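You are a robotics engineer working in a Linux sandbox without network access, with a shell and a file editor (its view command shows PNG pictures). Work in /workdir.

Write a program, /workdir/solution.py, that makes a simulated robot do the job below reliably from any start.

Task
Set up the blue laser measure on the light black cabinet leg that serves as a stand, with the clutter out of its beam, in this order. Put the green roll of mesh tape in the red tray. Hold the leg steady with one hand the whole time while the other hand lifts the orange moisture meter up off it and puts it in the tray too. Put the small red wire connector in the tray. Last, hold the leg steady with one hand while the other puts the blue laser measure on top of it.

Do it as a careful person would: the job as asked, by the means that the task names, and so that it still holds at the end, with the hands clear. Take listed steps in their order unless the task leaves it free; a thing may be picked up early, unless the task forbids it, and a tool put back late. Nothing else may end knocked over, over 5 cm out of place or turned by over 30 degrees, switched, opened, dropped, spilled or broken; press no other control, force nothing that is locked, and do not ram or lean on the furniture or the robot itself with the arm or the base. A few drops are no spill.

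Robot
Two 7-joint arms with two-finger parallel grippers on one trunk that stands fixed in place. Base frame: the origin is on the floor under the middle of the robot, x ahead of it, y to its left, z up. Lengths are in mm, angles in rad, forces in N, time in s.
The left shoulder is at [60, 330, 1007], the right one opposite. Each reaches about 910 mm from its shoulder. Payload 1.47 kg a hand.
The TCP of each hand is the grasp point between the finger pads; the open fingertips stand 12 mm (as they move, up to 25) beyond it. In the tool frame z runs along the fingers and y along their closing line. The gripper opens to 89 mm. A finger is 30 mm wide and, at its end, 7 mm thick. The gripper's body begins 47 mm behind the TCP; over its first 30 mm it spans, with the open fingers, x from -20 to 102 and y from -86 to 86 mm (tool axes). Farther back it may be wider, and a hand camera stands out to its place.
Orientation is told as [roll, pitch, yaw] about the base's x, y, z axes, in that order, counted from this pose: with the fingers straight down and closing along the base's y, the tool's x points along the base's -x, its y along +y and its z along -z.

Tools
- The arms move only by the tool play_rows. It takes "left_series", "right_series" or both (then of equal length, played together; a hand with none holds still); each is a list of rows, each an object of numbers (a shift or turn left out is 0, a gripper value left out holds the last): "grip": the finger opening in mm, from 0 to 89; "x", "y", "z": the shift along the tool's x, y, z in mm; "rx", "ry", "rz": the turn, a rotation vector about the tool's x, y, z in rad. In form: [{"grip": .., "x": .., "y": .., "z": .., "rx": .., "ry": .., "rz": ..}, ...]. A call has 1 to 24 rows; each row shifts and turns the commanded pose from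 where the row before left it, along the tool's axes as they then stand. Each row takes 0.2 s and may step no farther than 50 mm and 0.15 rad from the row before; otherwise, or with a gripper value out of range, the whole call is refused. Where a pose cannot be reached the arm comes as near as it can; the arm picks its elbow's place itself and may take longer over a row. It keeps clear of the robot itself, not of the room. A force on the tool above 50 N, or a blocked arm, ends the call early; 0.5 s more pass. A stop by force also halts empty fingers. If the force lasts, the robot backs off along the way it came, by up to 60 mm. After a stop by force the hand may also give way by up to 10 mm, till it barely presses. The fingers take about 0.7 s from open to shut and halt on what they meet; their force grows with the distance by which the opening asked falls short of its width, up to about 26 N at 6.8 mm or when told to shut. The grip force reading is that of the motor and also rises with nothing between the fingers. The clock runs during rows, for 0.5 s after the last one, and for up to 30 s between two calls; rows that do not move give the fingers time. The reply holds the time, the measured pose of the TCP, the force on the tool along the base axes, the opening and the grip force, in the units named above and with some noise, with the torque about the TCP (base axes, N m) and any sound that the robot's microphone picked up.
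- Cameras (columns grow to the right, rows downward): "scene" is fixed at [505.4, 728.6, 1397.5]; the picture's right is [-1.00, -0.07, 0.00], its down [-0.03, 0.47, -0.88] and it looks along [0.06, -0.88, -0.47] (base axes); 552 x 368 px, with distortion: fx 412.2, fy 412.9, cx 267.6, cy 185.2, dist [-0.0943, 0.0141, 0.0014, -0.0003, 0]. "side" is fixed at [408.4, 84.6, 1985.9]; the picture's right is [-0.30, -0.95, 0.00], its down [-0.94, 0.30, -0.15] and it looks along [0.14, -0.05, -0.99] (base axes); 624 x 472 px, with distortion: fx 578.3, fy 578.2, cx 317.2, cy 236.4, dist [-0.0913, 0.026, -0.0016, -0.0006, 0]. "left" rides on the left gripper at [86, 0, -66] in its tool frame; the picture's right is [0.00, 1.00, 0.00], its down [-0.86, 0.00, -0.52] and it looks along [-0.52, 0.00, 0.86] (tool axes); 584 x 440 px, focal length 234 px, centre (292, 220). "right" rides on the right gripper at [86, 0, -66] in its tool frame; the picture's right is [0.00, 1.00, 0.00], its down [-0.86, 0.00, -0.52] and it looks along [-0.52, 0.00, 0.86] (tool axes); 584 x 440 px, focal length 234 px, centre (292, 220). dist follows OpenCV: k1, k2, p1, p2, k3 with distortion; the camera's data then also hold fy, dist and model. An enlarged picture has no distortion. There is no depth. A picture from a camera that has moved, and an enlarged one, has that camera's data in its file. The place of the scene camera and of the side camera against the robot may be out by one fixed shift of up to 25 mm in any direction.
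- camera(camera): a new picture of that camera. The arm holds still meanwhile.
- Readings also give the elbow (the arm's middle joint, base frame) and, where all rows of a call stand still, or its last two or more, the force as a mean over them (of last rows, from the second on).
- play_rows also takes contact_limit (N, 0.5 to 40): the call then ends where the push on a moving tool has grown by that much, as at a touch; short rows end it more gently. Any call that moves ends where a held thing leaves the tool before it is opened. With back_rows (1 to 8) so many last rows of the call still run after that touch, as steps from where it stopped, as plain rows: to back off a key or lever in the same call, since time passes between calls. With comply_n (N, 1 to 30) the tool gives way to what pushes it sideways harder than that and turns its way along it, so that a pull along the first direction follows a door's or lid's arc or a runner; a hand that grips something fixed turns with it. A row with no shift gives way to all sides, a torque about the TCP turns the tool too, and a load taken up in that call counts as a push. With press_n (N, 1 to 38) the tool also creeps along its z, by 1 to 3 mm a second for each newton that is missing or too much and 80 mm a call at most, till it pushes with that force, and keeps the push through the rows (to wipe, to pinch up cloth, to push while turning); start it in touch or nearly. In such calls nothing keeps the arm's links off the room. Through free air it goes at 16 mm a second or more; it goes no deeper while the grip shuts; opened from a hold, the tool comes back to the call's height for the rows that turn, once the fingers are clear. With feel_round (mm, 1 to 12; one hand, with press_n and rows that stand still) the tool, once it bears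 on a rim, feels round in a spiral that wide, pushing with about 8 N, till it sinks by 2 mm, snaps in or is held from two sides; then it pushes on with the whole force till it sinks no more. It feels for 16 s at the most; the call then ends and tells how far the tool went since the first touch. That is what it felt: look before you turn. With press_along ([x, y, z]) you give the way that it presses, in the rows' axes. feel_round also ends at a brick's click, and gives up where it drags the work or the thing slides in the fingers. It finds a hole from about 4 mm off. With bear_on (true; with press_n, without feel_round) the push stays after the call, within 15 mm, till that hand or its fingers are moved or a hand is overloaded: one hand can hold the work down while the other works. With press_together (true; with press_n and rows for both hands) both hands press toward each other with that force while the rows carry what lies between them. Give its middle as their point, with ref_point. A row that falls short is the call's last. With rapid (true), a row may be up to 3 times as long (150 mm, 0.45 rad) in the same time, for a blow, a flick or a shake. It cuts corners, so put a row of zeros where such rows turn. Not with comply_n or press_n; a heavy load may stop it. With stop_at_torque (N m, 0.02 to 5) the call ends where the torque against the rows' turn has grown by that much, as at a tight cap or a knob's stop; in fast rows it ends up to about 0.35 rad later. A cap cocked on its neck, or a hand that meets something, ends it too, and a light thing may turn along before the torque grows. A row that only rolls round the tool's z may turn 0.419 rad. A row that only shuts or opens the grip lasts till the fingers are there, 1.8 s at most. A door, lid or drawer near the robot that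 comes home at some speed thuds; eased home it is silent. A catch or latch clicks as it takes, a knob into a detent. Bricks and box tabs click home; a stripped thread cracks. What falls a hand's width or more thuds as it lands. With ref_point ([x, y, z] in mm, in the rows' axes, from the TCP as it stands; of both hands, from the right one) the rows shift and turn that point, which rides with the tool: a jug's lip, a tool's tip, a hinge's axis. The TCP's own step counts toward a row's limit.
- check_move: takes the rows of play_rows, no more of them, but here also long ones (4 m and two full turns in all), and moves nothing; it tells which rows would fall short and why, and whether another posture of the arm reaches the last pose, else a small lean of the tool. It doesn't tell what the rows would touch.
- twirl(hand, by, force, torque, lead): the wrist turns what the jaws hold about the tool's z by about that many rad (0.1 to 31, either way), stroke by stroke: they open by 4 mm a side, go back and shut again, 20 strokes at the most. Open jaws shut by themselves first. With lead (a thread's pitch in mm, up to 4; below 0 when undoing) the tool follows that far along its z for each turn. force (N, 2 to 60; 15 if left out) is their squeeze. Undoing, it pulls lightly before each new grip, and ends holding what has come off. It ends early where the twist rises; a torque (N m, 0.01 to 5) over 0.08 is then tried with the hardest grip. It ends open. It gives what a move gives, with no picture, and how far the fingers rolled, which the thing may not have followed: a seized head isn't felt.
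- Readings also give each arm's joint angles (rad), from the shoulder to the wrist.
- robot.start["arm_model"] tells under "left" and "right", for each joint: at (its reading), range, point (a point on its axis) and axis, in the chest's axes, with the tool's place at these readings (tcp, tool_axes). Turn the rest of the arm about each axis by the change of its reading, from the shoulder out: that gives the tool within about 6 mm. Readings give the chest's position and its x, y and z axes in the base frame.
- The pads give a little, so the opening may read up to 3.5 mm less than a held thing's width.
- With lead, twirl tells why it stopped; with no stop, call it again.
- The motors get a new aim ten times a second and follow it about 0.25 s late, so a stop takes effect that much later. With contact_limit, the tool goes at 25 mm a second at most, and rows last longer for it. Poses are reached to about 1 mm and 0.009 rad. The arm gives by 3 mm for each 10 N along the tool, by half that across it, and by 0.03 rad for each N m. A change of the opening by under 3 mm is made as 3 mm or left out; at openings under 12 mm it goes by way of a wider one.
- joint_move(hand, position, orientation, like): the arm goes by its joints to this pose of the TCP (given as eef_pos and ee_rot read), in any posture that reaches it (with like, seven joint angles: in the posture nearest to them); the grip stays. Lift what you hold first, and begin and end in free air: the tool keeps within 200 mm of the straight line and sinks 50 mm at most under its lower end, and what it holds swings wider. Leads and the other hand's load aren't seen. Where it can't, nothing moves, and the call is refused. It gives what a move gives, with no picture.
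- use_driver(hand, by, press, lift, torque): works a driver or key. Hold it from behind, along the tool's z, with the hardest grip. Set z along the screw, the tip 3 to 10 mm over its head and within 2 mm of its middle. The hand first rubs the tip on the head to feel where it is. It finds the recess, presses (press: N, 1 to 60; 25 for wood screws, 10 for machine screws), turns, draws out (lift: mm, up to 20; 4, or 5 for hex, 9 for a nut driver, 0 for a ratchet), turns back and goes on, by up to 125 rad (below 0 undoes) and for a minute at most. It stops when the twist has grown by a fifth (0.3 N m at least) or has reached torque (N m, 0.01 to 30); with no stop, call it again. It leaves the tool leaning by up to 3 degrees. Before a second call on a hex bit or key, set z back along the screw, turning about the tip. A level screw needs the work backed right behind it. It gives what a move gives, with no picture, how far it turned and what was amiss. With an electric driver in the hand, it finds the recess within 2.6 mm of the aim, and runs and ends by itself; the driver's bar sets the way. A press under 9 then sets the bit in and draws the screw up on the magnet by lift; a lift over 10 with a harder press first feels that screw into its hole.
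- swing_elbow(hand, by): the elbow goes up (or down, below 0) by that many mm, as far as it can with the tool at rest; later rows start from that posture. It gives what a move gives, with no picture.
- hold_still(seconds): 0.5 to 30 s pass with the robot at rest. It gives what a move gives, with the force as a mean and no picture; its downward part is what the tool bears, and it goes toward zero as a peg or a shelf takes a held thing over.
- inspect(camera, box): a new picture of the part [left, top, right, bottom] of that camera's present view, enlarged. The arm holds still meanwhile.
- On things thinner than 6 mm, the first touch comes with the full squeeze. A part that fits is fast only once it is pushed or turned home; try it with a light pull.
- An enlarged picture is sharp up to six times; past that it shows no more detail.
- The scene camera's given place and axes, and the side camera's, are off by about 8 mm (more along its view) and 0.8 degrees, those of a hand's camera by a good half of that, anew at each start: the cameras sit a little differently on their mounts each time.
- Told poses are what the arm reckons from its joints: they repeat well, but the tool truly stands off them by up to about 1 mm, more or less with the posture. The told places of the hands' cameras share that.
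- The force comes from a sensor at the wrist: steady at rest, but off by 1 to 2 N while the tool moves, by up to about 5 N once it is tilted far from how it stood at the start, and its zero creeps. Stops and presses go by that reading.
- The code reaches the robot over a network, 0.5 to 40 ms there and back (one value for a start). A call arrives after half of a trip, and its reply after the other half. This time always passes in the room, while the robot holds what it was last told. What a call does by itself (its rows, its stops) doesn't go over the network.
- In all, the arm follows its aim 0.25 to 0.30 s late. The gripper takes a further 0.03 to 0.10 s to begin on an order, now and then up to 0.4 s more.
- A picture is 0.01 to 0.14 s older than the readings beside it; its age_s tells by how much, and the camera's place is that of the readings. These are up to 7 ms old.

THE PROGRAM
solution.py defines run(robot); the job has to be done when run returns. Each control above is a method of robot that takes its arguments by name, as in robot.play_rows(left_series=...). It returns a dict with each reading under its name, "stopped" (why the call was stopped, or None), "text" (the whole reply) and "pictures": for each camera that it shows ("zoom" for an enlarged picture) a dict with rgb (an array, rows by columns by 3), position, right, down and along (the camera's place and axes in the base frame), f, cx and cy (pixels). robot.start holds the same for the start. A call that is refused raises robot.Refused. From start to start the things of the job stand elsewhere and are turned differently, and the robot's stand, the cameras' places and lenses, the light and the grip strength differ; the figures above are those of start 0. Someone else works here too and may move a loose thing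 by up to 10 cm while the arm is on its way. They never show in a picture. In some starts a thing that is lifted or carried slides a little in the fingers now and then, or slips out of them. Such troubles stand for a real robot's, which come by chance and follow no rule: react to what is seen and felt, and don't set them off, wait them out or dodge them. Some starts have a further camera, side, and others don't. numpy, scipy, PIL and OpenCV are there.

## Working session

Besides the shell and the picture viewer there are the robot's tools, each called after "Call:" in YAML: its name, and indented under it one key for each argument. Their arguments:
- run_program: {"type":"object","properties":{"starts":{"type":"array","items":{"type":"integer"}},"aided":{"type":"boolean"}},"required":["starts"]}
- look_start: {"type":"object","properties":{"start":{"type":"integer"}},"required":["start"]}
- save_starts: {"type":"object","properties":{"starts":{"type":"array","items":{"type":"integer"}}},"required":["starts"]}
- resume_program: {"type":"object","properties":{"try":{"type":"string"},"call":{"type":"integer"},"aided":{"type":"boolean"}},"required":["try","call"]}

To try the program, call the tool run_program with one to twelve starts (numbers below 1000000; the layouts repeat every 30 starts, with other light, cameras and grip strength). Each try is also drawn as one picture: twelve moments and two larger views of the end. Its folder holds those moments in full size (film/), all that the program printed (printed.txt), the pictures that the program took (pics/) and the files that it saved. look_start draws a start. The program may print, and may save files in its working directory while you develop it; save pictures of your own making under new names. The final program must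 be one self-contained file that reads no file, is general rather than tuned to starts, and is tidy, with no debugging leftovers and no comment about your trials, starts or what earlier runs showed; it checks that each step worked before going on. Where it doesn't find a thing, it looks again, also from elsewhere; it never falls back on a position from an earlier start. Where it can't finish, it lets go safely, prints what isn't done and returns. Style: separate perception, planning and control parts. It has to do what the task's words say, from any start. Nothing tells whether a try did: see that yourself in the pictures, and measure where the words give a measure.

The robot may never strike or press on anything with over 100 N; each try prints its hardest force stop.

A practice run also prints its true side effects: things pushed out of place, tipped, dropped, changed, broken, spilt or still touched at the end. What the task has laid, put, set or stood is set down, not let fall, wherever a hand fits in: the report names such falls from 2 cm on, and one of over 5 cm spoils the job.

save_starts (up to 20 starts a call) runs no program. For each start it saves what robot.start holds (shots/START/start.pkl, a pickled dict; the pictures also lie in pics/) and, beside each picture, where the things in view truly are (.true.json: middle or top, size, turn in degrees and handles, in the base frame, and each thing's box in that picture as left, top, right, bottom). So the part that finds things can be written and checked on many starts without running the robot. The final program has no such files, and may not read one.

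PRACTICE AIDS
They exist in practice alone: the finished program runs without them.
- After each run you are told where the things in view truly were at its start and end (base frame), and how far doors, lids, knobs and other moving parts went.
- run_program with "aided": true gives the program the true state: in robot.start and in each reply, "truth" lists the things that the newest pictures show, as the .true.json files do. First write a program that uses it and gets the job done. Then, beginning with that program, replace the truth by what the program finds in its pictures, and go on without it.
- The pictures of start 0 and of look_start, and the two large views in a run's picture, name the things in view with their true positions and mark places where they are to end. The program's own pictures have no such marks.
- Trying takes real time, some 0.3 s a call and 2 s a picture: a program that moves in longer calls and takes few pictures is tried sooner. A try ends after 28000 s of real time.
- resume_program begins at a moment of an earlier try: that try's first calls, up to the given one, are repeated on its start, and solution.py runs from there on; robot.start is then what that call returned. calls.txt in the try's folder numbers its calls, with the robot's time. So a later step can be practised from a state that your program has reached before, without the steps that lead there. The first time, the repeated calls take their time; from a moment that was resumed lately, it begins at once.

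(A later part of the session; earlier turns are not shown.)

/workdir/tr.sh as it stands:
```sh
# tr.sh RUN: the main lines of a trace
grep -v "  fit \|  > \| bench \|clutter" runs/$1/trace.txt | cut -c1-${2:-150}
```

```bash
cd /workdir; cat src/f_task.py
```

```text
# ======================================================================================
# The task
# ======================================================================================

class Setback(Exception):
    """Something went wrong; the step starts again from a fresh look."""


class Moved(Setback):
    """A thing is not where the plan has it."""


class Unfinished(Exception):
    """A step can't be done."""


def displacement(thing, before, after):
    """How far the parts of a thing have moved, leaving out the turn of a round one."""
    distance, angle = apart(before, after)
    if thing.round:
        angle = length(after[:3, 2] - before[:3, 2])
    return distance + angle * thing.radius


class Lookout:
    """Keeps the model of the room in step with what the cameras show.

    doubts tells how far each thing's place may be off, lost holds the things that are not
    where the model has them, fallen those that have slipped, and load is the thing in a hand.
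    """

    def __init__(self, driver):
        start = driver.readings
        chest = pose_of(start["chest position"], np.array(start["chest axes"]).T)
        self.driver = driver
        self.room = Room({hand: Arm(start["arm_model"][hand], chest) for hand in HANDS})
        self.mounts = {camera: np.zeros(6) for camera in start["pictures"]}
        self.fixed_cameras = [camera for camera in start["pictures"] if camera not in HANDS]
        self.doubts = {}
        self.lost = set()
        self.fallen = set()
        self.load = None

    def now(self):
        """The room with the arms where they stand."""
        driver = self.driver
        for hand, arm in self.room.arms.items():
            joints, _ = arm.solve(driver.tool(hand)[None], driver.joints(hand)[None], rounds=3)
            self.room.stances[hand] = joints[0], driver.gap(hand)
        return self.room

    def shoot(self, camera, picture=None):
        room, load = self.now(), self.load
        things = dict(room.poses)
        if load:
            things[load.thing] = self.driver.tool(load.hand) @ load.held
        bodies = np.vstack([room.body(hand) for hand in HANDS if hand != camera])
        gap = self.driver.gap(camera) if camera in HANDS else None
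        picture = picture or self.driver.picture(camera)
        shot = Shot(camera, picture, self.mounts, gap, bodies, things, room.bench)
        keep_shot(self, shot, picture)  #DEV
        return shot

    def shoot_fixed(self):
        return [self.shoot(camera) for camera in self.fixed_cameras]

    def take_stock(self, shots):
        """Find the large things and the bench, and correct the cameras' mounts on them."""
        room = self.room
        for thing in (TRAY, METER, TAPE, LASER):
            if thing not in room.poses:
                rests = [(LEG_TOP if thing is METER else BENCH_TOP, UPRIGHT)]
                found = filter(None, (find(thing, [shot], rests) for shot in shots))
                best = max(found, default=None,
                           key=lambda one: merit(one) + 0.3 * (one.shots[0].camera != "scene"))
                room.poses.update({thing: best.pose} if best else {})
        if METER in room.poses and LEG not in room.poses:
            room.poses[LEG] = LEG.standing(*room.poses[METER][:2, 3], BENCH_TOP)
        for sighting in align_cameras(shots, room.poses.items()):
            room.poses[sighting.shape] = sighting.pose
        bench = find_bench(shots, room.poses.items())
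        room.bench = room.bench if bench is None else bench
        note('bench', room.bench[:2, 3], np.degrees(heading(room.bench[:, 0])), {c: m * [1, 1, 1, 57.3, 57.3, 57.3] for c, m in self.mounts.items()})  #DEV

    def over_tray(self, pose, margin=0.0):
        tray = self.room.poses.get(TRAY)
        return tray is not None and from_box((invert(tray) @ pose)[:3, 3], *TRAY_INSIDE) < margin

    def is_on_leg(self, thing):
        poses = self.room.poses
        return (LEG in poses and length((poses[thing] - poses[LEG])[:2, 3]) < 14
                and poses[thing][2, 2] > 0.99 and abs(thing.foot(poses[thing]) - LEG_TOP) < 5)

    def seek(self, thing, shots):
        """The best sighting of a thing anywhere in these pictures, or None."""
        poses = self.room.poses
        bearers = {BENCH_TOP: None}
        if TRAY in poses and thing in (TAPE, METER, LASER):
            bearers[TRAY_FLOOR] = TRAY
        if LEG in poses and thing in (METER, LASER):
            bearers[LEG_TOP] = LEG
        if TAPE in poses and thing in self.fallen - {TAPE}:
            bearers[poses[TAPE][2, 3] + TAPE.size[2] / 2] = TAPE

        def allowed(pose):
            bearer = bearers[min(bearers, key=lambda level: abs(level - thing.foot(pose)))]
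            if bearer in (LEG, TAPE):
                return length((pose - poses[bearer])[:2, 3]) < (130 if bearer is LEG else 80)
            return (self.room.over_bench(pose[None, :3, 3], -15)[0]
                    and (TRAY_FLOOR not in bearers or self.over_tray(pose) == (bearer is TRAY)))

        attitudes = ATTITUDES[thing] if thing in self.fallen or thing is CONNECTOR else [UPRIGHT]
        known = {one: pose for one, pose in poses.items()
                 if thing is CONNECTOR and one in (TRAY, LASER, METER, TAPE)}
        close = all(shot.camera in HANDS for shot in shots)
        found = find(thing, shots, list(itertools.product(bearers, attitudes)), known, allowed,
                     may_lean=close and thing in self.fallen - {CONNECTOR})
        note_sight(self, 'spot', thing, shots, found)  #DEV
        return found

    def spot(self, thing, shots):
        """Look for a thing all over these pictures; tells whether it was found."""
        found = self.seek(thing, shots)
        if found is not None:
            self.record(found)
        return found is not None

    def shows(self, thing, shot):
        """Look for a thing where it should be, and else all over a picture."""
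        if thing in self.room.poses and thing not in self.lost:
            self.doubts[thing] = np.inf
            self.observe([shot])
            if np.isfinite(self.doubts[thing]):
                return True
        found = self.spot(thing, [shot])
        if found:
            self.observe([shot])
        return found

    def record(self, sighting):
        """Note where a thing is seen; what lies in the tray goes with it."""
        poses, thing, pose = self.room.poses, sighting.shape, sighting.pose
        if thing is TRAY and TRAY in poses:
            pose = pose @ turn(z=np.pi * (pose[:3, 0] @ poses[TRAY][:3, 0] < 0))
            if displacement(TRAY, poses[TRAY], pose) > 15:
                for one in [one for one in poses if one is not TRAY and self.over_tray(poses[one])]:
                    self.expect(one, pose @ invert(poses[TRAY]) @ poses[one])
        poses[thing], self.doubts[thing] = pose, doubt(sighting)
        self.lost.discard(thing)

    def expect(self, thing, pose):
        """Note where a thing should be after it was handled."""
        self.room.poses[thing], self.doubts[thing] = pose, np.inf
        self.lost.discard(thing)

    def observe(self, shots):
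        """Check the things against these pictures; gives those that are seen."""
        poses, seen = self.room.poses, set()
        for thing in list(poses):
            if thing is CONNECTOR and self.over_tray(poses[thing]):
                continue
            sighting = refit(thing, poses[thing], shots)
            if sighting.in_view < 0.15:
                continue
            note_sight(self, 'fit', thing, shots, sighting)  #DEV
            close = shots[0].camera in HANDS
            clear_view = sighting.in_view > 0.45 and doubt(sighting) < (4 if close else 10)
            rival = clear_view and sighting.support < (0.72 if close else 0.5) and self.seek(
                thing, shots)
            if rival and thing not in self.fallen and thing is CONNECTOR and apart(
                    rival.pose, poses[thing])[0] < 10 and abs(poses[thing][2, 2]) > 0.9:
                seen.add(thing)
                self.doubts[thing] = doubt(rival)
            elif rival and (sighting.support < 0.38 or merit(rival) > sighting.support + 0.15):
                seen.add(thing)
                self.record(rival)
            elif sighting.support > 0.38:
                seen.add(thing)
                moved = displacement(thing, poses[thing], sighting.pose)
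                if sighting.in_view > 0.3 and sighting.support > 0.45 and doubt(sighting) < max(
                        1.3 * self.doubts.get(thing, 2.5), moved / (2.5 if close else 6)):
                    self.record(sighting)
            elif clear_view and sighting.support < 0.22:
                self.lost.add(thing)
        self.lost -= seen | {LEG for thing in seen if self.is_on_leg(thing)}
        return seen

    def weigh_up_load(self, shot):
        """Measure how the held thing lies in the hand."""
        load = self.load
        held = None if load.thing is CONNECTOR else find_in_hand(load.thing, shot, load.held)
        if held is not None:
            load.held = held
            shot.things[load.thing] = shot.tool @ held

    def lose_load(self):
        """Note that the held thing has fallen, somewhere under the hand."""
        load, self.load = self.load, None
        thing, pose = load.thing, self.driver.tool(load.hand) @ load.held
        self.expect(thing, thing.standing(*pose[:2, 3], BENCH_TOP, heading(pose[:, 0])))
        self.fallen.add(thing)
        self.spot(thing, [self.shoot(load.hand)])
        self.lost.add(thing)


class Hands:
    """The moves of the hands, each checked as it goes.

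    hold is the grasp of the hand that steadies the leg; trails are the ways the hands came in.
    """

    def __init__(self, driver, lookout):
        self.driver, self.lookout, self.room = driver, lookout, lookout.room
        self.hold = None
        self.trails = {hand: [] for hand in HANDS}

    def space(self, hand):
        return Workspace(self.lookout.now(), hand)

    def free(self):
        return [hand for hand in HANDS if not (self.hold and self.hold.hand == hand)]

    def travel(self, hand, joints):
        """Move an empty hand through free air; tells whether there was a way."""
        space = self.space(hand)
        if apart(self.driver.tool(hand), space.arm.tool(joints))[0] < 5 and np.allclose(
                space.joints, joints, atol=0.15):
            return True
        stops = plan_travel(space, space.joints, joints, space.gap)
        note('no way') if stops is None else None  #DEV
        for stop in stops or ():
            self.trails[hand] = []
            stopped = self.driver.swing(hand, space.arm, stop)
            if stopped:
                raise Setback(f"the {hand} arm was stopped: {stopped}")
        return stops is not None

    def park(self, *hands):
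        for hand in hands:
            home = home_joints(self.room.arms[hand], hand)
            if not self.travel(hand, home):
                self.back_out(hand)
            if self.travel(hand, home):
                self.driver.set_gap(hand, OPEN)

    def view(self, hand, point, unlike=(), slant=0.0):
        """Bring a hand's camera to a view of a point; gives its azimuth, or None."""
        views = [view for view in plan_views(self.space(hand), point, slant)
                 if all(abs(wrap(view.azimuth - azimuth)) > 0.9 for azimuth in unlike)]
        for view in views[:4]:
            if self.travel(hand, view.joints):
                self.driver.set_gap(hand, OPEN)
                return view.azimuth
        return None

    def follow(self, hand, waypoints, **options):
        for waypoint in waypoints:
            stopped = self.driver.glide(hand, waypoint, **options)
            stopped = stopped or self.driver.is_leaning(hand) and "its arm touched something"
            distance, angle = apart(self.driver.tool(hand), waypoint)
            if stopped or distance > 6 or angle > 0.06:
                raise Setback(f"the {hand} hand was stopped: {stopped or 'it fell short'}")

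    def back_out(self, hand):
        """Take an empty hand out from among the things."""
        space = self.space(hand)
        way = plan_way_out(space, space.joints, space.gap, 80)
        trail, self.trails[hand] = self.trails[hand], []
        if way is None:
            note('escape')  #DEV
            for waypoint in plan_escape(space, trail[::-1]):
                self.driver.glide(hand, waypoint, step=5, contact_limit=8)
        else:
            for waypoint in way.waypoints:
                self.driver.glide(hand, waypoint, step=12)

    def watch(self, hand, thing, planned):
        """Check by the hand's camera that all stands as planned; gives the thing's small shift."""
        lookout, poses = self.lookout, self.room.poses
        for _ in range(2):
            lookout.observe([lookout.shoot(hand)])
            moved = [one for one, pose in planned.items()
                     if displacement(one, pose, poses[one]) > (8 if one is thing else 14)]
            moved += [thing] * (thing in lookout.lost)
            if not moved:
                if thing.round:
                    return shift(*(poses[thing] - planned[thing])[:3, 3])
                return poses[thing] @ invert(planned[thing])
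            self.driver.pause(0.6)
        raise Moved(f"the {moved[0].name} is not where it was")

    def approach(self, grasp, way_in, thing, planned):
        """Bring the fingers to a thing, following it with the camera on the way."""
        hand, driver = grasp.hand, self.driver
        driver.set_gap(hand, grasp.opening)
        if not self.travel(hand, way_in.path[-1]):
            raise Setback(f"there is no way to the {thing.name}")
        way = way_in.waypoints[::-1] + [grasp.tool]
        if apart(*way[-2:])[0] > 50:
            way.insert(-1, blend(*way[-2:], 0.5))
        for waypoint in way[1:]:
            moved = self.watch(hand, thing, planned)
            self.trails[hand].append(driver.tool(hand))
            self.follow(hand, [moved @ waypoint], step=8, contact_limit=5)
        moved = self.watch(hand, thing, planned)
        if apart(moved @ grasp.tool, driver.tool(hand))[0] > 2:
            self.follow(hand, [moved @ grasp.tool], step=3, contact_limit=5)
        return moved

    def take_hold(self, hold, planned):
        moved = self.approach(hold, hold.way_in, LEG, planned)
        hold.way_out.tools = moved @ hold.way_out.tools
        gap = self.driver.squeeze(hold.hand, hold.width)
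        if abs(gap - hold.width) > 9:
            self.driver.let_go(hold.hand, hold.opening)
            raise Setback("the fingers missed the leg")
        self.hold = hold

    def release_hold(self):
        hold, self.hold = self.hold, None
        if hold:
            self.driver.let_go(hold.hand, hold.opening)
            self.back_out(hold.hand)
            self.lookout.observe([self.lookout.shoot(hold.hand)])
            self.park(hold.hand)

    def pick(self, plan, thing, planned):
< truncated lines 330-441 >
...de(self):
        """Set the load down on the free bench, or failing that, where it is."""
        load = self.lookout.load
        try:
            self.deliver(lambda room, thing, attitude: bench_targets(
                Workspace(room.imagined({thing: load.origin}), load.hand), thing, attitude))
        except Setback:
            if self.lookout.load:
                self.put_down_here()
            raise

    def put_down_here(self):
        """Lower the load till something bears it, and let go."""
        load, driver = self.lookout.load, self.driver
        tool = driver.tool(load.hand)
        drop = load.thing.foot(tool @ load.held) - BENCH_TOP + 3
        driver.glide(load.hand, shift(z=-drop) @ tool, step=4, contact_limit=3)
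        driver.let_go(load.hand, load.width + 14)
        self.lookout.lose_load()
        self.back_out(load.hand)

    def drag(self, plan, thing, planned):
        """Slide a thing over the bench with the fingertips on its top."""
        hand, driver = plan.touch.hand, self.driver
        above = self.approach(plan.touch, plan.way_in, thing, planned) @ plan.touch.tool
        if not driver.glide(hand, shift(z=-14) @ above, step=1.5, contact_limit=3):
            raise Setback(f"the fingertips missed the {thing.name}")
        start = driver.tool(hand)
        driver.press_through(hand, subdivided([start, plan.slide @ start], 7, 1)[1:], -UP, 4)
        self.trails[hand] = []
        slide = shift(*(driver.tool(hand) - start)[:2, 3])
        self.lookout.expect(thing, slide @ self.room.poses[thing])
        driver.glide(hand, shift(z=9) @ driver.tool(hand), step=4)
        self.back_out(hand)


# A plan that costs more than fair is worth bringing the thing nearer first.
STEPS = (SimpleNamespace(thing=TAPE, goal=TRAY, steadied=False, fair=5.0),
         SimpleNamespace(thing=METER, goal=TRAY, steadied=True, fair=6.5),
         SimpleNamespace(thing=CONNECTOR, goal=TRAY, steadied=False, fair=5.5),
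         SimpleNamespace(thing=LASER, goal=LEG, steadied=True, fair=4.5))


def described(step):
    return f"put the {step.thing.name} {'in' if step.goal is TRAY else 'on'} the {step.goal.name}"


class Job:
    """The steps of the job, and what is done when one goes wrong."""

    ATTEMPTS = 15

    def __init__(self, robot):
        self.driver = Driver(robot)
        self.lookout = Lookout(self.driver)
        self.hands = Hands(self.driver, self.lookout)
        self.room = self.lookout.room
        self.tape_ends = (-1, 1)

    def find_bearings(self):
        """Find the bench from where the hands start, turning their cameras about if need be."""
        driver, lookout = self.driver, self.lookout
        shots = [lookout.shoot(*pair) for pair in driver.readings["pictures"].items()]
        lookout.take_stock(shots)
        for spin in (turn(y=0.4), turn(z=0.7), turn(z=-1.4)):
            if self.room.bench is not None:
                break
            for hand in HANDS:
                driver.glide(hand, driver.tool(hand) @ spin)
                shots.append(lookout.shoot(hand))
            lookout.take_stock(shots)
        if self.room.bench is None:
            raise Unfinished("the bench can't be found")

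    def survey(self):
        """Look over the bench with each hand's camera from two sides."""
        room, lookout, hands = self.room, self.lookout, self.hands
        middle = carry(room.bench, np.array([[-270.0, 190, 30]]))[0]
        hands.park(*HANDS)
        shots = lookout.shoot_fixed()
        for hand in HANDS:
            azimuths = []
            for _ in range(2):
                azimuth = hands.view(hand, middle, azimuths)
                if azimuth is not None:
                    azimuths.append(azimuth)
                    shots.append(lookout.shoot(hand))
            hands.park(hand)
        lookout.take_stock(shots)
        close = [shot for shot in shots if shot.camera in HANDS] or shots
        lookout.observe(close)
        if not lookout.spot(CONNECTOR, close):
            lookout.spot(CONNECTOR, shots)
        room.clutter = find_clutter(shots, room.poses.items(), room.bench)
        note_clutter(room)  #DEV

    def look_for(self, thing, spots):
        """View these places one after another till a thing is found; tells whether it is."""
        room, lookout, hands = self.room, self.lookout, self.hands
        tall = thing is LEG or thing is LASER and abs(room.poses.get(thing, UPRIGHT)[2, 0]) > 0.7
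        azimuths = []
        for spot in spots:
            for hand in sorted(hands.free(), key=lambda h: length(spot - room.arms[h].shoulder)):
                hands.park(*set(hands.free()) - {hand})
                azimuth = hands.view(hand, spot, azimuths[-1:], slant=1.0 * tall)
                if azimuth is not None:
                    azimuths.append(azimuth)
                    if lookout.shows(thing, lookout.shoot(hand)):
                        return True
                    break
        return False

    def search(self, thing):
        """Find a thing with a hand's camera: where it should be, and then all over the bench."""
        room, lookout = self.room, self.lookout
        last = room.poses.get(thing)
        for views in (1, 3) if last is not None else ():
            if self.look_for(thing, [last[:3, 3]] * views):
                return
            lookout.fallen.update({thing} - {TRAY, LEG})
        if lookout.spot(thing, lookout.shoot_fixed()):
            if self.look_for(thing, [room.poses[thing][:3, 3]] * 2):
                return
        if self.look_for(thing, carry(room.bench, corners((-380, -620, -150), (170, 400), (0,)))):
            return
        if thing is CONNECTOR and last is not None and lookout.over_tray(last, margin=40):
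            # It fell at the tray and is nowhere outside it; red on red doesn't show.
            lookout.expect(thing, thing.standing(*room.poses[TRAY][:2, 3], TRAY_FLOOR))
        elif self.hands.hold:
            self.hands.release_hold()
            self.search(thing)
        elif not lookout.spot(thing, lookout.shoot_fixed()):
            room.poses.pop(thing, None)
            raise Unfinished(f"the {thing.name} can't be found")

    def locate(self, *things):
        for thing in things:
            if thing in self.lookout.lost or thing not in self.room.poses:
                self.search(thing)

    def check_from_afar(self):
        """Take a close look at whatever the fixed cameras show in a new place."""
        poses, before = self.room.poses, dict(self.room.poses)
        self.lookout.observe(self.lookout.shoot_fixed())
        for thing, pose in before.items():
            if displacement(thing, pose, poses[thing]) > 10:
                self.look_for(thing, [poses[thing][:3, 3], pose[:3, 3]])

    def is_done(self, step):
        poses, thing = self.room.poses, step.thing
        if thing not in poses or step.goal not in poses or thing in self.lookout.lost:
            return False
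        if step.goal is LEG:
            return self.lookout.is_on_leg(thing)
        pose = invert(poses[TRAY]) @ poses[thing]
        leaves_room = thing is not TAPE or abs(pose[0, 3]) > 34 or self.is_done(STEPS[1])
        return (from_box(carry(pose, thing.skin), *TRAY_INSIDE).max() < 8
                and thing.foot(poses[thing]) < TRAY_FLOOR + 8 and leaves_room)

    def targets(self, step):
        """The function that gives the places for the step's thing."""
        hold = self.hands.hold
        if step.goal is TRAY:
            return functools.partial(tray_targets, ends=self.tape_ends)
        if hold is None:
            return leg_targets
        return lambda room, thing, lie: sparing(hold, thing, leg_targets(room, thing, lie))

    def plan_step(self, step, room):
        """The best plan for a step; for a device that can't go on the leg as it lies, a turn."""
        thing, hands = step.thing, self.hands
        attitude = resting_attitude(thing, room.poses[thing])
        if step.goal is LEG and attitude is not UPRIGHT:
            return plan_righting(room, thing, hands.free())
        room = room.steadied() if step.steadied else room
        targets = self.targets(step)(room, thing, attitude)
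        planner = plan_steadied if step.steadied and not hands.hold else plan_alone
        middle = (room.poses[thing] + room.poses[step.goal])[:3, 3] / 2
        best = None
        for hand in sorted(hands.free(), key=lambda h: length(middle - room.arms[h].shoulder)):
            best = cheapest([best, planner(Workspace(room, hand), thing, targets)])
            if best and best.cost < (4.2 if best.hold else 2.5):
                break
        return best

    def choose_tape_end(self):
        """Give the tape the end of the tray that suits it and the meter best."""
        room, costs = self.lookout.now().wary(), {}
        for end in (-1, 1):
            self.tape_ends = (end,)
            after = room.imagined({TAPE: room.poses[TRAY] @ shift(45 * end, 0, -1)})
            tape, meter = self.plan_step(STEPS[0], room), self.plan_step(STEPS[1], after)
            costs[end] = (min(tape.cost, 7) if tape else 8) + (meter.cost if meter else 20)
        self.tape_ends = (min(costs, key=costs.get),)
        note('tape end', costs)  #DEV

    @contextlib.contextmanager
    def trying(self, grasp):
        """Make a grasp less attractive if it goes wrong."""
        try:
            yield
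        except Setback as setback:
            self.room.mishaps[grasp.hand, grasp.kind] += 0.3 if isinstance(setback, Moved) else 1
            raise

    def plan_detour(self, step, room):
        """The best way to bring the step's thing to a handier place first."""
        hands, thing = self.hands, step.thing
        later = room.steadied() if step.steadied else room
        goals = self.targets(step)(later, thing, resting_attitude(thing, room.poses[thing]))
        stagings = [staging_targets(Workspace(later, hand), thing, goals) for hand in hands.free()
                    if hands.hold or not step.steadied or plan_holds(Workspace(later, other(hand)))]
        return plan_relocation(room, thing, hands.free(), stagings,
                               functools.partial(self.plan_step, step), step.fair)

    def is_worth_it(self, detour, plan):
        if plan is None:
            return detour.then is not None or not self.hands.hold
        return detour.cost < plan.cost + 2 and detour.then.cost < plan.cost - 0.8

    def relocate(self, detour, thing, planned):
        if hasattr(detour, "touch"):
            self.hands.drag(detour, thing, planned)
        else:
            with self.trying(detour.grasp):
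                self.hands.pick(detour, thing, planned)
                self.hands.deliver(lambda *_: detour.targets)
        self.search(thing)

    def carry_out(self, plan, step, planned):
        lookout, hands, thing, hand = self.lookout, self.hands, step.thing, plan.grasp.hand
        if plan.hold:
            with self.trying(plan.hold):
                hands.take_hold(plan.hold, planned)
        with self.trying(plan.grasp):
            hands.pick(plan, thing, planned)
            hands.deliver(self.targets(step))
        if thing not in lookout.observe([lookout.shoot(hand)]) and thing is not CONNECTOR:
            lookout.lost.add(thing)
            lookout.fallen.add(thing)

    def attempt(self, step):
        """Do a step, or bring its thing to a better place for it."""
        hands, thing = self.hands, step.thing
        room, planned = self.lookout.now(), dict(self.room.poses)
        wary = room.wary()
        plan = self.plan_step(step, wary) or self.plan_step(step, room)
        note_plan(plan)  #DEV
        if hasattr(plan, "targets"):
            return self.relocate(plan, thing, planned)
        if (plan is None or plan.cost > step.fair) and planned[thing][2, 3] < LEG_TOP:
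            detour = self.plan_detour(step, wary)
            if plan is None and not (detour and detour.then):
                closer = self.plan_detour(step, room)
                detour = closer if closer and (closer.then or not detour) else detour
            note_plan(detour)  #DEV
            if detour and self.is_worth_it(detour, plan):
                return self.relocate(detour, thing, planned)
        if plan is not None:
            return self.carry_out(plan, step, planned)
        if hands.hold:
            return hands.release_hold()
        raise Unfinished(f"the hands can't get at the {thing.name}")

    def recover(self):
        """Set down what a hand holds, and take the working hands out from among the things."""
        hands = self.hands
        if self.lookout.load:
            thing = self.lookout.load.thing
            hands.put_aside()
            self.lookout.lost.add(thing)
        for hand in hands.free():
            space = hands.space(hand)
            if hands.trails[hand] or space.clearance(space.joints[None], space.gap) < 12:
                hands.back_out(hand)

    def accomplish(self, step):
        """Work at a step till it is seen to be done and the leg is let go again."""
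        hands = self.hands
        for _ in range(self.ATTEMPTS + 1):
            try:
                self.recover()
                self.locate(step.goal, step.thing, *[LEG] * step.steadied)
                hands.park(*hands.free())
                if self.is_done(step):
                    hands.release_hold()
                    self.locate(step.thing)
                if self.is_done(step):
                    return
                self.check_from_afar()
                self.locate(step.goal, step.thing, *[LEG] * step.steadied)
                hands.park(*hands.free())
                self.attempt(step)
            except Setback as setback:
                print(f"Trying again to {described(step)}: {setback}")
                note('SETBACK', setback)  #DEV
        raise Unfinished("it went wrong too often")

    def do(self):
        self.find_bearings()
        self.survey()
        self.locate(TRAY, TAPE, METER, LEG)
        self.hands.park(*HANDS)
        self.choose_tape_end()
        for step in STEPS:
            note('=====', step.thing.name)  #DEV
            self.accomplish(step)

    def give_up(self):
        """Set down what is held, let go of the leg and draw the arms in."""
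        hands = self.hands
        if self.room.bench is None:
            return
        for action in (self.recover, hands.release_hold, lambda: hands.park(*HANDS)):
            with contextlib.suppress(Setback, self.driver.robot.Refused):
                action()


def run(robot):
    start_trace(robot)  #DEV
    job = Job(robot)
    try:
        job.do()
    except (Setback, Unfinished, robot.Refused) as reason:
        print("Stopping:", reason)
        note('STOP', reason)  #DEV
        job.give_up()
    undone = [step for step in STEPS if not job.is_done(step)]
    for step in undone:
        print("Not done:", described(step))
    if not undone:
        print("All four steps are done.")
```

```bash
cd /workdir; sed -n 326,445p src/f_task.py; cat src/e_control.py
```

```text
            self.lookout.observe([self.lookout.shoot(hold.hand)])
            self.park(hold.hand)

    def pick(self, plan, thing, planned):
        grasp, hand = plan.grasp, plan.grasp.hand
        self.approach(grasp, plan.way_in, thing, planned)
        # On a device this is the full force, yet the fingers can't shut on its keys if it slips.
        aim = 0 if thing.round else grasp.width - 14
        gap = self.driver.squeeze(hand, grasp.width, aim)
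        note('gripped', thing.name, gap, grasp.width)  #DEV
        if not -8 < gap - grasp.width < (8 if thing.round else 3):
            self.driver.let_go(hand, grasp.opening)
            self.lookout.lost.add(thing)
            self.lookout.fallen.update({thing} & {CONNECTOR})
            raise Setback(f"the fingers missed the {thing.name}")
        self.lookout.load = SimpleNamespace(hand=hand, thing=thing, held=grasp.held, width=gap,
                                            aim=aim, origin=self.room.poses.pop(thing))
        self.trails[hand] = []
        off = self.driver.tool(hand) @ invert(grasp.tool)
        try:
            self.convey([off @ pose for pose in plan.lift.waypoints], step=5, contact_limit=15)
        except Setback:
            if not (plan.lift.roofed and self.lookout.load):
                raise
            self.work_loose()

    def work_loose(self):
        """Draw a load that is wedged by the wall toward the bench's front, rocking it."""
        load, driver, front = self.lookout.load, self.driver, -self.room.bench[:3, 1]
        start = driver.tool(load.hand)
        for stroke in range(30):
            tool = driver.tool(load.hand)
            if (tool - start)[:3, 3] @ front > 20:
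                return
            pivot = shift(*((tool @ load.held)[:3, 3] - 0.9 * load.thing.radius * front))
            angles = 0.12 * (-1) ** stroke * np.sin(np.arange(1, 7) * np.pi / 6)
            driver.press_through(load.hand, [pivot @ turn(z=angle) @ invert(pivot) @ tool
                                             for angle in angles], front, min(35, 26 + 2 * stroke))
            self.check_grip()
        self.put_down_here()
        raise Setback(f"the {load.thing.name} is stuck")

    def convey(self, waypoints, **options):
        """Move the loaded hand, and check that the load is still in it."""
        try:
            self.follow(self.lookout.load.hand, waypoints, **options)
        finally:
            self.check_grip()

    def check_grip(self):
        load = self.lookout.load
        if self.driver.gap(load.hand) < (load.width + load.aim) / 2:
            self.lookout.lose_load()
            raise Setback(f"the {load.thing.name} slipped out of the fingers")

    def look_past_load(self):
        shot = self.lookout.shoot(self.lookout.load.hand)
        self.lookout.weigh_up_load(shot)
        self.lookout.observe([shot])

    def choose_delivery(self, places):
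        """A way for the load to one of these places, with as much room as can be had."""
        load, room = self.lookout.load, self.lookout.now()
        wary = room.wary().steadied() if self.hold else room.wary()
        for model, tries, thorough in ((wary, 4, False), (room, 6, False), (room, 12, True)):
            space = Workspace(model, load.hand)
            delivery = plan_delivery(space, space.joints, load.thing, load.held, space.gap, places,
                                     tries, thorough)
            if delivery:
                break
        return delivery

    def bring_over(self, targets):
        """Carry the load to just over a target, as often as it takes; gives the delivery."""
        load, driver, poses = self.lookout.load, self.driver, self.room.poses
        hand, thing = load.hand, load.thing
        self.look_past_load()
        for _ in range(4):
            held, planned = load.held, dict(poses)
            delivery = self.choose_delivery(
                targets(self.room, thing, resting_attitude(thing, driver.tool(hand) @ held)))
            if delivery is None:
                break
            note('delivery', delivery.cost, 'short', delivery.short, 'cl', delivery.carry.clearance, delivery.target[:3, 3])  #DEV
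            self.convey(delivery.carry.waypoints[:-1])
            self.look_past_load()
            if displacement(thing, held, load.held) < 7 and all(
                    displacement(one, pose, poses[one]) < 4 for one, pose in planned.items()
                    if length((pose - delivery.target)[:2, 3]) < one.radius + 150):
                delivery.tool = delivery.tool @ held @ invert(load.held)
                return delivery
        raise Setback(f"there is no way to set the {thing.name} down")

    def deliver(self, targets):
        """Set the load down on a target by touch, let go and back out."""
        load, driver = self.lookout.load, self.driver
        hand, thing = load.hand, load.thing
        delivery = self.bring_over(targets)
        down = delivery.tool
        over = shift(z=driver.tool(hand)[2, 3] - down[2, 3]) @ down
        self.convey([over], step=8)
        touched = (driver.glide(hand, shift(z=6) @ down, step=5, contact_limit=3.5)
                   or driver.glide(hand, shift(z=0 if delivery.short else -5) @ down, step=1.5,
                                   contact_limit=2.5))
        self.check_grip()
        note('set down', bool(touched), (driver.tool(hand) - down)[:3, 3])  #DEV
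        if touched and driver.tool(hand)[2, 3] - down[2, 3] > 12:
            self.convey([over], step=8)
            raise Setback(f"the {thing.name} met something on the way down")
        driver.let_go(hand, delivery.opening)
        self.lookout.load = None
        self.lookout.expect(thing, delivery.target)
        off = shift(*(driver.tool(hand) - delivery.way_out.tools[0])[:3, 3])
        self.follow(hand, [off @ waypoint for waypoint in delivery.way_out.waypoints], step=12)

    def put_aside(self):
        """Set the load down on the free bench, or failing that, where it is."""
        load = self.lookout.load
        try:
            self.deliver(lambda room, thing, attitude: bench_targets(


# ======================================================================================
# Control
# ======================================================================================

FINGERS_DOWN = np.diag([-1.0, 1.0, -1.0])


class Driver:
    """The robot's controls in terms of poses, and its latest readings.

    Each move gives the reason why it stopped early, or None.
    """

    def __init__(self, robot):
        self.robot = robot
        self.readings = dict(robot.start)

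    def tool(self, hand):
        spin = Rotation.from_euler("xyz", self.readings[hand + "_ee_rot"]).as_matrix()
        return pose_of(self.readings[hand + "_eef_pos"], spin @ FINGERS_DOWN)

    def joints(self, hand):
        return np.array(self.readings[hand + "_joint angles"], float)

    def gap(self, hand):
        return float(np.clip(self.readings[hand + "_finger_gap"], 0, OPEN))

    def is_leaning(self, hand):
        return re.search(f"the {hand} [a-z ]+ leant on", self.readings["text"]) is not None

    def picture(self, camera):
        return self.robot.camera(camera=camera)["pictures"][camera]

    def command(self, control, **arguments):
        reply = getattr(self.robot, control)(**arguments)
        self.readings.update(reply)
        trace_call(self, control, arguments, reply)  #DEV
        return reply["stopped"]

    def pause(self, seconds):
        self.command("hold_still", seconds=seconds)

    def pass_through(self, hand, poses, **options):
        """Take the tool through these poses, one row each."""
        rows = []
        for start, end in zip([self.tool(hand)] + list(poses), poses):
            step = invert(start) @ end
            values = np.r_[step[:3, 3], Rotation.from_matrix(step[:3, :3]).as_rotvec()]
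            rows.append(dict(zip(("x", "y", "z", "rx", "ry", "rz"), values.tolist())))
        for first in range(0, len(rows), 24):
            series = {hand + "_series": rows[first:first + 24]}
            stopped = self.command("play_rows", **series, **options)
            if stopped:
                return stopped
        return None

    def glide(self, hand, goal, step=30.0, **options):
        """Move the tool straight to a pose; long steps start and end gently."""
        start = self.tool(hand)
        distance, angle = apart(start, goal)
        if distance < 0.7 and angle < 0.006:
            return None
        count = int(np.ceil(max(distance / step, angle / min(0.13, step / 200))))
        shares = np.r_[0.3, 0.7, np.ones(count - 1), 0.7, 0.3] if step > 8 else np.ones(count)
        poses = blend(start, goal, np.cumsum(shares) / shares.sum())
        return self.pass_through(hand, poses, **options)

    def swing(self, hand, arm, joints):
        """Move an arm by its joints, or along the same way by rows where that is refused."""
        tool = arm.tool(joints)
        angles = Rotation.from_matrix(tool[:3, :3] @ FINGERS_DOWN).as_euler("xyz")
        try:
            return self.command("joint_move", hand=hand, position=tool[:3, 3].tolist(),
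                                orientation=angles.tolist(), like=joints.tolist())
        except self.robot.Refused as refusal:  #DEV
            note('REFUSED', refusal)  #DEV
            way = list(arm.tool(np.linspace(self.joints(hand), joints, 12)[1:]))  #DEV
            return self.pass_through(hand, subdivided([self.tool(hand)] + way, 35, 0.13)[1:])  #DEV
        except self.robot.Refused:
            way = list(arm.tool(np.linspace(self.joints(hand), joints, 12)[1:]))
            return self.pass_through(hand, subdivided([self.tool(hand)] + way, 35, 0.13)[1:])

    def grip(self, hand, *gaps):
        """Take the fingers through these openings."""
        rows = [{"grip": float(np.clip(gap, 0, OPEN))} for gap in gaps]
        return self.command("play_rows", **{hand + "_series": rows})

    def set_gap(self, hand, gap):
        if abs(self.gap(hand) - gap) > 2.5:
            self.grip(hand, gap)

    def squeeze(self, hand, width, aim=0.0):
        """Close toward an opening on something of about this width, slowly where they meet."""
        self.grip(hand, *np.arange(min(self.gap(hand) - 3, width + 15), width - 7, -3), aim)
        return self.gap(hand)

    def let_go(self, hand, opening):
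        """Open the fingers, slowly at first."""
        gap = self.gap(hand)
        self.grip(hand, *np.arange(gap + 1, min(opening - 3, gap + 14), 3), opening)

    def press_through(self, hand, poses, direction, force):
        """Take the tool through these poses while it presses in a direction."""
        return self.pass_through(hand, poses, press_n=force,
                                 press_along=(direction @ self.tool(hand)[:3, :3]).tolist())
```

Call:
run_program:
  starts: [110,108,115,83,138,145]
  aided: true

```text
start 110: the program ran to its end; ended at 373 s after 190 calls; force stops 0; side effects: none; picture: runs/032_start110/film.png
truly, at the start (base frame, mm): mesh tape middle [666.0, -484.0, 915.0], turned -179.0 degrees; punch list tray top [461.0, -236.0, 894.0], turned 124.0 degrees; cabinet leg middle [613.0, -47.0, 940.0], turned -135.0 degrees; moisture meter middle [608.0, -53.0, 1004.0], turned -135.0 degrees; wire connector middle [656.0, -167.0, 903.0], turned -37.0 degrees; laser measure middle [924.0, 193.0, 905.0], turned 77.0 degrees; moisture meter power switch middle [649.0, -12.0, 1025.0], turned to -0.0 degrees (shut 0.0, open 50.0)
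truly, at the end (base frame, mm): mesh tape middle [490.0, -271.0, 919.0], turned -171.0 degrees; cabinet leg middle [613.0, -48.0, 940.0], turned -135.0 degrees; moisture meter middle [421.0, -177.0, 908.0], turned -146.0 degrees; wire connector middle [485.0, -273.0, 907.0], turned -35.0 degrees; laser measure middle [612.0, -48.0, 1005.0], turned 70.0 degrees; punch list tray middle [461.0, -236.0, 920.0], turned 124.0 degrees
truly, parts that move: moisture meter power switch turns from 0 (shut) to 50 (open) degrees: -0 at the start, -0 to -0 on the way, -0 at the end; laser measure power switch turns from 0 (shut) to 50 (open) degrees: 0 at the start, 0 to 0 on the way, -0 at the end; laser measure measure key slides from 0 (shut) to 4 (open) mm: -0 at the start, -0 to -0 on the way, -0 at the end
All four steps are done.

start 108: the program ran to its end; ended at 1115 s after 435 calls; force stops 0; side effects: none; picture: runs/032_start108/film.png
truly, at the start (base frame, mm): mesh tape middle [720.0, 255.0, 915.0], turned 60.0 degrees; punch list tray top [421.0, 251.0, 894.0], turned 0.0 degrees; cabinet leg middle [424.0, 500.0, 940.0], turned -90.0 degrees; moisture meter middle [424.0, 493.0, 1004.0], turned -90.0 degrees; wire connector middle [444.0, 369.0, 903.0], turned 165.0 degrees; laser measure middle [582.0, 699.0, 905.0], turned 65.0 degrees; moisture meter power switch middle [424.0, 550.0, 1025.0], turned to -0.0 degrees (shut 0.0, open 50.0); punch list tray middle [421.0, 251.0, 920.0], turned 0.0 degrees; laser measure power switch middle [562.0, 655.0, 927.0], turned to 0.0 degrees (shut 0.0, open 50.0)
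truly, at the end (base frame, mm): mesh tape middle [465.0, 251.0, 919.0], turned 34.0 degrees; punch list tray top [421.0, 251.0, 894.0], turned 0.0 degrees; cabinet leg middle [502.0, 557.0, 940.0], turned -91.0 degrees; moisture meter middle [340.0, 252.0, 908.0], turned -82.0 degrees; wire connector middle [465.0, 249.0, 907.0], turned 180.0 degrees; laser measure middle [703.0, 221.0, 905.0], turned 1.0 degrees; moisture meter power switch middle [332.0, 309.0, 929.0], turned to -0.0 degrees (shut 0.0, open 50.0); punch list tray middle [421.0, 251.0, 920.0], turned 0.0 degrees
truly, parts that move: moisture meter power switch turns from 0 (shut) to 50 (open) degrees: -0 at the start, -0 to -0 on the way, -0 at the end; laser measure power switch turns from 0 (shut) to 50 (open) degrees: 0 at the start, 0 to 0 on the way, -0 at the end; laser measure measure key slides from 0 (shut) to 4 (open) mm: -0 at the start, -0 to -0 on the way, -0 at the end
Stopping: it went wrong too often
Not done: put the laser measure on the cabinet leg

start 115: the program ran to its end; ended at 396 s after 215 calls; force stops 0; side effects: none; picture: runs/032_start115/film.png
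truly, at the start (base frame, mm): mesh tape middle [952.0, -179.0, 915.0], turned 104.0 degrees; punch list tray top [703.0, -160.0, 894.0], turned 167.0 degrees; cabinet leg middle [756.0, 100.0, 940.0], turned -90.0 degrees; moisture meter middle [756.0, 92.0, 1004.0], turned -90.0 degrees; wire connector middle [624.0, 205.0, 903.0], turned 45.0 degrees; laser measure middle [888.0, 290.0, 905.0], turned -101.0 degrees; moisture meter power switch middle [756.0, 150.0, 1025.0], turned to -0.0 degrees (shut 0.0, open 50.0)
truly, at the end (base frame, mm): mesh tape middle [659.0, -151.0, 919.0], turned -149.0 degrees; punch list tray top [703.0, -160.0, 894.0], turned 167.0 degrees; cabinet leg middle [758.0, 97.0, 940.0], turned -81.0 degrees; moisture meter middle [781.0, -177.0, 908.0], turned -110.0 degrees; wire connector middle [663.0, -152.0, 907.0], turned 12.0 degrees; laser measure middle [758.0, 97.0, 1005.0], turned 110.0 degrees
truly, parts that move: moisture meter power switch turns from 0 (shut) to 50 (open) degrees: -0 at the start, -0 to -0 on the way, -0 at the end; laser measure measure key slides from 0 (shut) to 4 (open) mm: -0 at the start, -0 to -0 on the way, -0 at the end; laser measure power switch turns from 0 (shut) to 50 (open) degrees: 0 at the start, 0 to 0.1 on the way, -0 at the end
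Trying again to put the moisture meter in the red tray: the moisture meter is not where it was
Trying again to put the laser measure on the cabinet leg: the laser measure slipped out of the fingers
All four steps are done.

start 83: the program ran to its end; ended at 333 s after 179 calls; force stops 0; side effects: none; picture: runs/032_start83/film.png
truly, at the start (base frame, mm): mesh tape middle [740.0, -213.0, 915.0], turned -103.0 degrees; punch list tray top [551.0, 15.0, 894.0], turned -45.0 degrees; cabinet leg middle [728.0, 192.0, 940.0], turned -135.0 degrees; moisture meter middle [722.0, 186.0, 1004.0], turned -135.0 degrees; wire connector middle [658.0, 91.0, 903.0], turned 9.0 degrees; laser measure middle [795.0, 346.0, 905.0], turned 139.0 degrees
truly, at the end (base frame, mm): mesh tape middle [515.0, 44.0, 919.0], turned -30.0 degrees; punch list tray top [551.0, 15.0, 894.0], turned -45.0 degrees; cabinet leg middle [727.0, 192.0, 940.0], turned -139.0 degrees; moisture meter middle [602.0, -37.0, 908.0], turned -135.0 degrees; laser measure middle [728.0, 192.0, 1005.0], turned -150.0 degrees
truly, parts that move: moisture meter power switch turns from 0 (shut) to 50 (open) degrees: -0 at the start, -0 to -0 on the way, -0 at the end; laser measure measure key slides from 0 (shut) to 4 (open) mm: -0 at the start, -0 to -0 on the way, -0 at the end; laser measure power switch turns from 0 (shut) to 50 (open) degrees: 0 at the start, 0 to 0 on the way, -0 at the end
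All four steps are done.

start 138: the program ran to its end; ended at 381 s after 204 calls; force stops 0; side effects: none; picture: runs/032_start138/film.png
truly, at the start (base frame, mm): mesh tape middle [720.0, 255.0, 915.0], turned 60.0 degrees; punch list tray top [421.0, 251.0, 894.0], turned 0.0 degrees; cabinet leg middle [424.0, 500.0, 940.0], turned -90.0 degrees; moisture meter middle [424.0, 493.0, 1004.0], turned -90.0 degrees; wire connector middle [444.0, 369.0, 903.0], turned 165.0 degrees; laser measure middle [582.0, 699.0, 905.0], turned 65.0 degrees; moisture meter power switch middle [424.0, 550.0, 1025.0], turned to -0.0 degrees (shut 0.0, open 50.0); punch list tray middle [421.0, 251.0, 920.0], turned 0.0 degrees
truly, at the end (base frame, mm): mesh tape middle [466.0, 251.0, 919.0], turned 34.0 degrees; cabinet leg middle [423.0, 501.0, 940.0], turned -84.0 degrees; moisture meter middle [341.0, 254.0, 908.0], turned -82.0 degrees; wire connector middle [466.0, 249.0, 907.0], turned 159.0 degrees; laser measure middle [425.0, 500.0, 1005.0], turned -110.0 degrees; laser measure measure key middle [430.0, 515.0, 1024.0], slid to -0.0 (shut 0.0, open 4.0); laser measure power switch middle [441.0, 546.0, 1027.0], turned to -0.0 degrees (shut 0.0, open 50.0); moisture meter power switch middle [333.0, 311.0, 929.0], turned to -0.0 degrees (shut 0.0, open 50.0); punch list tray middle [421.0, 251.0, 920.0], turned 0.0 degrees
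truly, parts that move: moisture meter power switch turns from 0 (shut) to 50 (open) degrees: -0 at the start, -0 to -0 on the way, -0 at the end; laser measure power switch turns from 0 (shut) to 50 (open) degrees: 0 at the start, 0 to 0 on the way, -0 at the end; laser measure measure key slides from 0 (shut) to 4 (open) mm: -0 at the start, -0 to -0 on the way, -0 at the end
Trying again to put the moisture meter in the red tray: the wire connector is not where it was
All four steps are done.

start 145: the program ran to its end; ended at 398 s after 243 calls; force stops 0; side effects: none; picture: runs/032_start145/film.png
truly, at the start (base frame, mm): mesh tape middle [952.0, -179.0, 915.0], turned 104.0 degrees; punch list tray top [703.0, -160.0, 894.0], turned 167.0 degrees; cabinet leg middle [756.0, 100.0, 940.0], turned -90.0 degrees; moisture meter middle [756.0, 92.0, 1004.0], turned -90.0 degrees; wire connector middle [624.0, 205.0, 903.0], turned 45.0 degrees; laser measure middle [888.0, 290.0, 905.0], turned -101.0 degrees; punch list tray middle [703.0, -160.0, 920.0], turned 167.0 degrees; moisture meter power switch middle [756.0, 150.0, 1025.0], turned to -0.0 degrees (shut 0.0, open 50.0)
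truly, at the end (base frame, mm): mesh tape middle [660.0, -145.0, 919.0], turned -145.0 degrees; punch list tray top [703.0, -160.0, 894.0], turned 167.0 degrees; cabinet leg middle [757.0, 100.0, 940.0], turned -90.0 degrees; moisture meter middle [773.0, -174.0, 908.0], turned -102.0 degrees; wire connector middle [663.0, -141.0, 907.0], turned 30.0 degrees; laser measure middle [758.0, 100.0, 1005.0], turned 100.0 degrees
truly, parts that move: moisture meter power switch turns from 0 (shut) to 50 (open) degrees: -0 at the start, -0 to -0 on the way, -0 at the end; laser measure measure key slides from 0 (shut) to 4 (open) mm: -0 at the start, -0 to -0 on the way, -0 at the end; laser measure power switch turns from 0 (shut) to 50 (open) degrees: 0 at the start, 0 to 0 on the way, -0 at the end
Trying again to put the moisture meter in the red tray: the wire connector is not where it was
Trying again to put the moisture meter in the red tray: the fingers missed the moisture meter
Trying again to put the laser measure on the cabinet leg: the laser measure slipped out of the fingers
All four steps are done.
```

```bash
cd /workdir; bash tr.sh 032_start108 170 | sed -n '/===== laser/,$p'
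```

```text
226.5|  88 ===== laser measure
229.9|  88       spot leg l41 [502.8 557.9 940. ] -0 up 1 sup 0.89 view 1.00 moved 98.16 err [ 0.8  0.9 -0. ]
229.9|  88       spot measure l41 [581.8 700.7 905. ] 65 up 1 sup 0.68 view 0.72 moved 4.27 err [-0.2  1.7 -0. ]
233.6|  88       spot tray s42,s43 [419.2 250.3 920. ] 0 up 1 sup 0.44 view 0.75 moved 1.78 err [-1.8 -0.7 -0. ]
233.6|  90 PLAN 4 none
233.6| 205 PLAN 5 l 35.2(g0.5 t12 x13 o28|d13.7 sh0 cl4) None
276.7| 205 gripped laser measure 55.20 55
277.9| 205 in hand laser measure 0.97 0.90 True [-0.5 -0.1 -1.5] [ 0.2  0.1 -0. ] s47 err [-1.3 -0.3 -0.9]
277.9| 205 delivery 0.28 short 0 cl 5.19 [672.2 279.7 905. ]
285.9| 205 in hand laser measure 0.95 0.91 False [-0.7  0.1 -6.3] [0.2 1.4 0.2] s48 err [-1.8  1.3 -1.3]
285.9| 205 delivery 0.22 short 0 cl 11.63 [672.2 279.7 905. ]
290.2| 205 in hand laser measure 0.95 0.91 True [0. 0. 0.] [0. 0. 0.] s49 err [-1.6  1.  -0.8]
294.7| 205 set down True [-0.3  0.1 -0.3]
306.8| 206       spot tray s51,s52 [418.9 250.1 920. ] -0 up 1 sup 0.47 view 0.75 moved 2.05 err [-2.1 -0.9 -0. ]
306.8| 207 PLAN 6 none
306.8| 291 PLAN 7 drag left [30.  0.] 31.90
359.8| 292       spot tray s57,s58 [418.9 250.2 920. ] -0 up 1 sup 0.44 view 0.75 moved 2.06 err [-2.1 -0.8 -0. ]
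359.8| 293 PLAN 8 none
359.8| 406 PLAN 9 drag left [  0. -30.] 31.90
413.3| 407       spot tray s63,s64 [419.1 250.4 920. ] 0 up 1 sup 0.46 view 0.75 moved 1.76 err [-1.9 -0.6 -0. ]
413.3| 409 PLAN 10 none
413.3| 534 PLAN 11 drag left [  0. -30.] 31.90
465.5| 534       spot tray s69,s70 [419.1 249.6 920. ] -0 up 1 sup 0.47 view 0.75 moved 2.32 err [-1.9 -1.4 -0. ]
465.5| 536 PLAN 12 none
465.5| 661 PLAN 13 drag left [30.  0.] 31.90
519.6| 661       spot tray s75,s76 [419.1 249.9 920. ] -0 up 1 sup 0.45 view 0.75 moved 2.08 err [-1.9 -1.1 -0. ]
519.6| 663 PLAN 14 none
519.6| 763 PLAN 15 drag left [-30.   0.] 31.90
573.8| 764       spot tray s81,s82 [419.1 249.8 920. ] -0 up 1 sup 0.45 view 0.75 moved 0.12 err [-1.9 -1.2 -0. ]
573.8| 765 PLAN 16 none
573.8| 894 PLAN 17 drag left [30.  0.] 31.90
628.9| 895       spot tray s87,s88 [418.8 249.3 920. ] -0 up 1 sup 0.46 view 0.75 moved 1.01 err [-2.2 -1.7 -0. ]
628.9| 897 PLAN 18 none
628.9|1028 PLAN 19 drag left [-30.   0.] 31.90
682.0|1028       spot tray s93,s94 [418.9 250.2 920. ] -0 up 1 sup 0.47 view 0.75 moved 0.25 err [-2.1 -0.8 -0. ]
682.0|1030 PLAN 20 none
682.0|1151 PLAN 21 drag left [30.  0.] 31.90
735.9|1152       spot tray s99,s100 [419.  250.5 920. ] 0 up 1 sup 0.45 view 0.75 moved 0.33 err [-2.  -0.5 -0. ]
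735.9|1154 PLAN 22 none
735.9|1285 PLAN 23 drag left [-30.   0.] 31.90
789.1|1285       spot tray s105,s106 [418.9 250.  920. ] 0 up 1 sup 0.46 view 0.75 moved 0.24 err [-2.1 -1.  -0. ]
789.1|1287 PLAN 24 none
789.1|1406 PLAN 25 drag left [30.  0.] 31.90
844.8|1407       spot tray s111,s112 [418.8 249.7 920. ] -0 up 1 sup 0.46 view 0.75 moved 0.75 err [-2.2 -1.3 -0. ]
844.8|1408 PLAN 26 none
844.8|1535 PLAN 27 drag left [-30.   0.] 31.90
898.6|1536       spot tray s117,s118 [419.4 249.9 920. ] -0 up 1 sup 0.45 view 0.75 moved 0.49 err [-1.6 -1.1 -0. ]
898.6|1537 PLAN 28 none
898.6|1654 PLAN 29 drag left [30.  0.] 31.90
952.9|1655       spot tray s123,s124 [418.3 250.2 920. ] -0 up 1 sup 0.48 view 0.75 moved 0.80 err [-2.7 -0.8 -0. ]
952.9|1656 PLAN 30 none
952.9|1778 PLAN 31 drag left [-30.   0.] 31.90
1007.7|1778       spot tray s129,s130 [419.  250.5 920. ] 0 up 1 sup 0.48 view 0.75 moved 0.19 err [-2.  -0.5 -0. ]
1007.7|1780 PLAN 32 none
1007.7|1899 PLAN 33 drag left [30.  0.] 31.90
1062.6|1900       spot tray s135,s136 [418.5 250.  920. ] 0 up 1 sup 0.45 view 0.75 moved 0.67 err [-2.5 -1.  -0. ]
1062.6|1902 PLAN 34 none
1062.6|2027 PLAN 35 drag left [-30.   0.] 31.90
1112.1|2027 STOP it went wrong too often
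```

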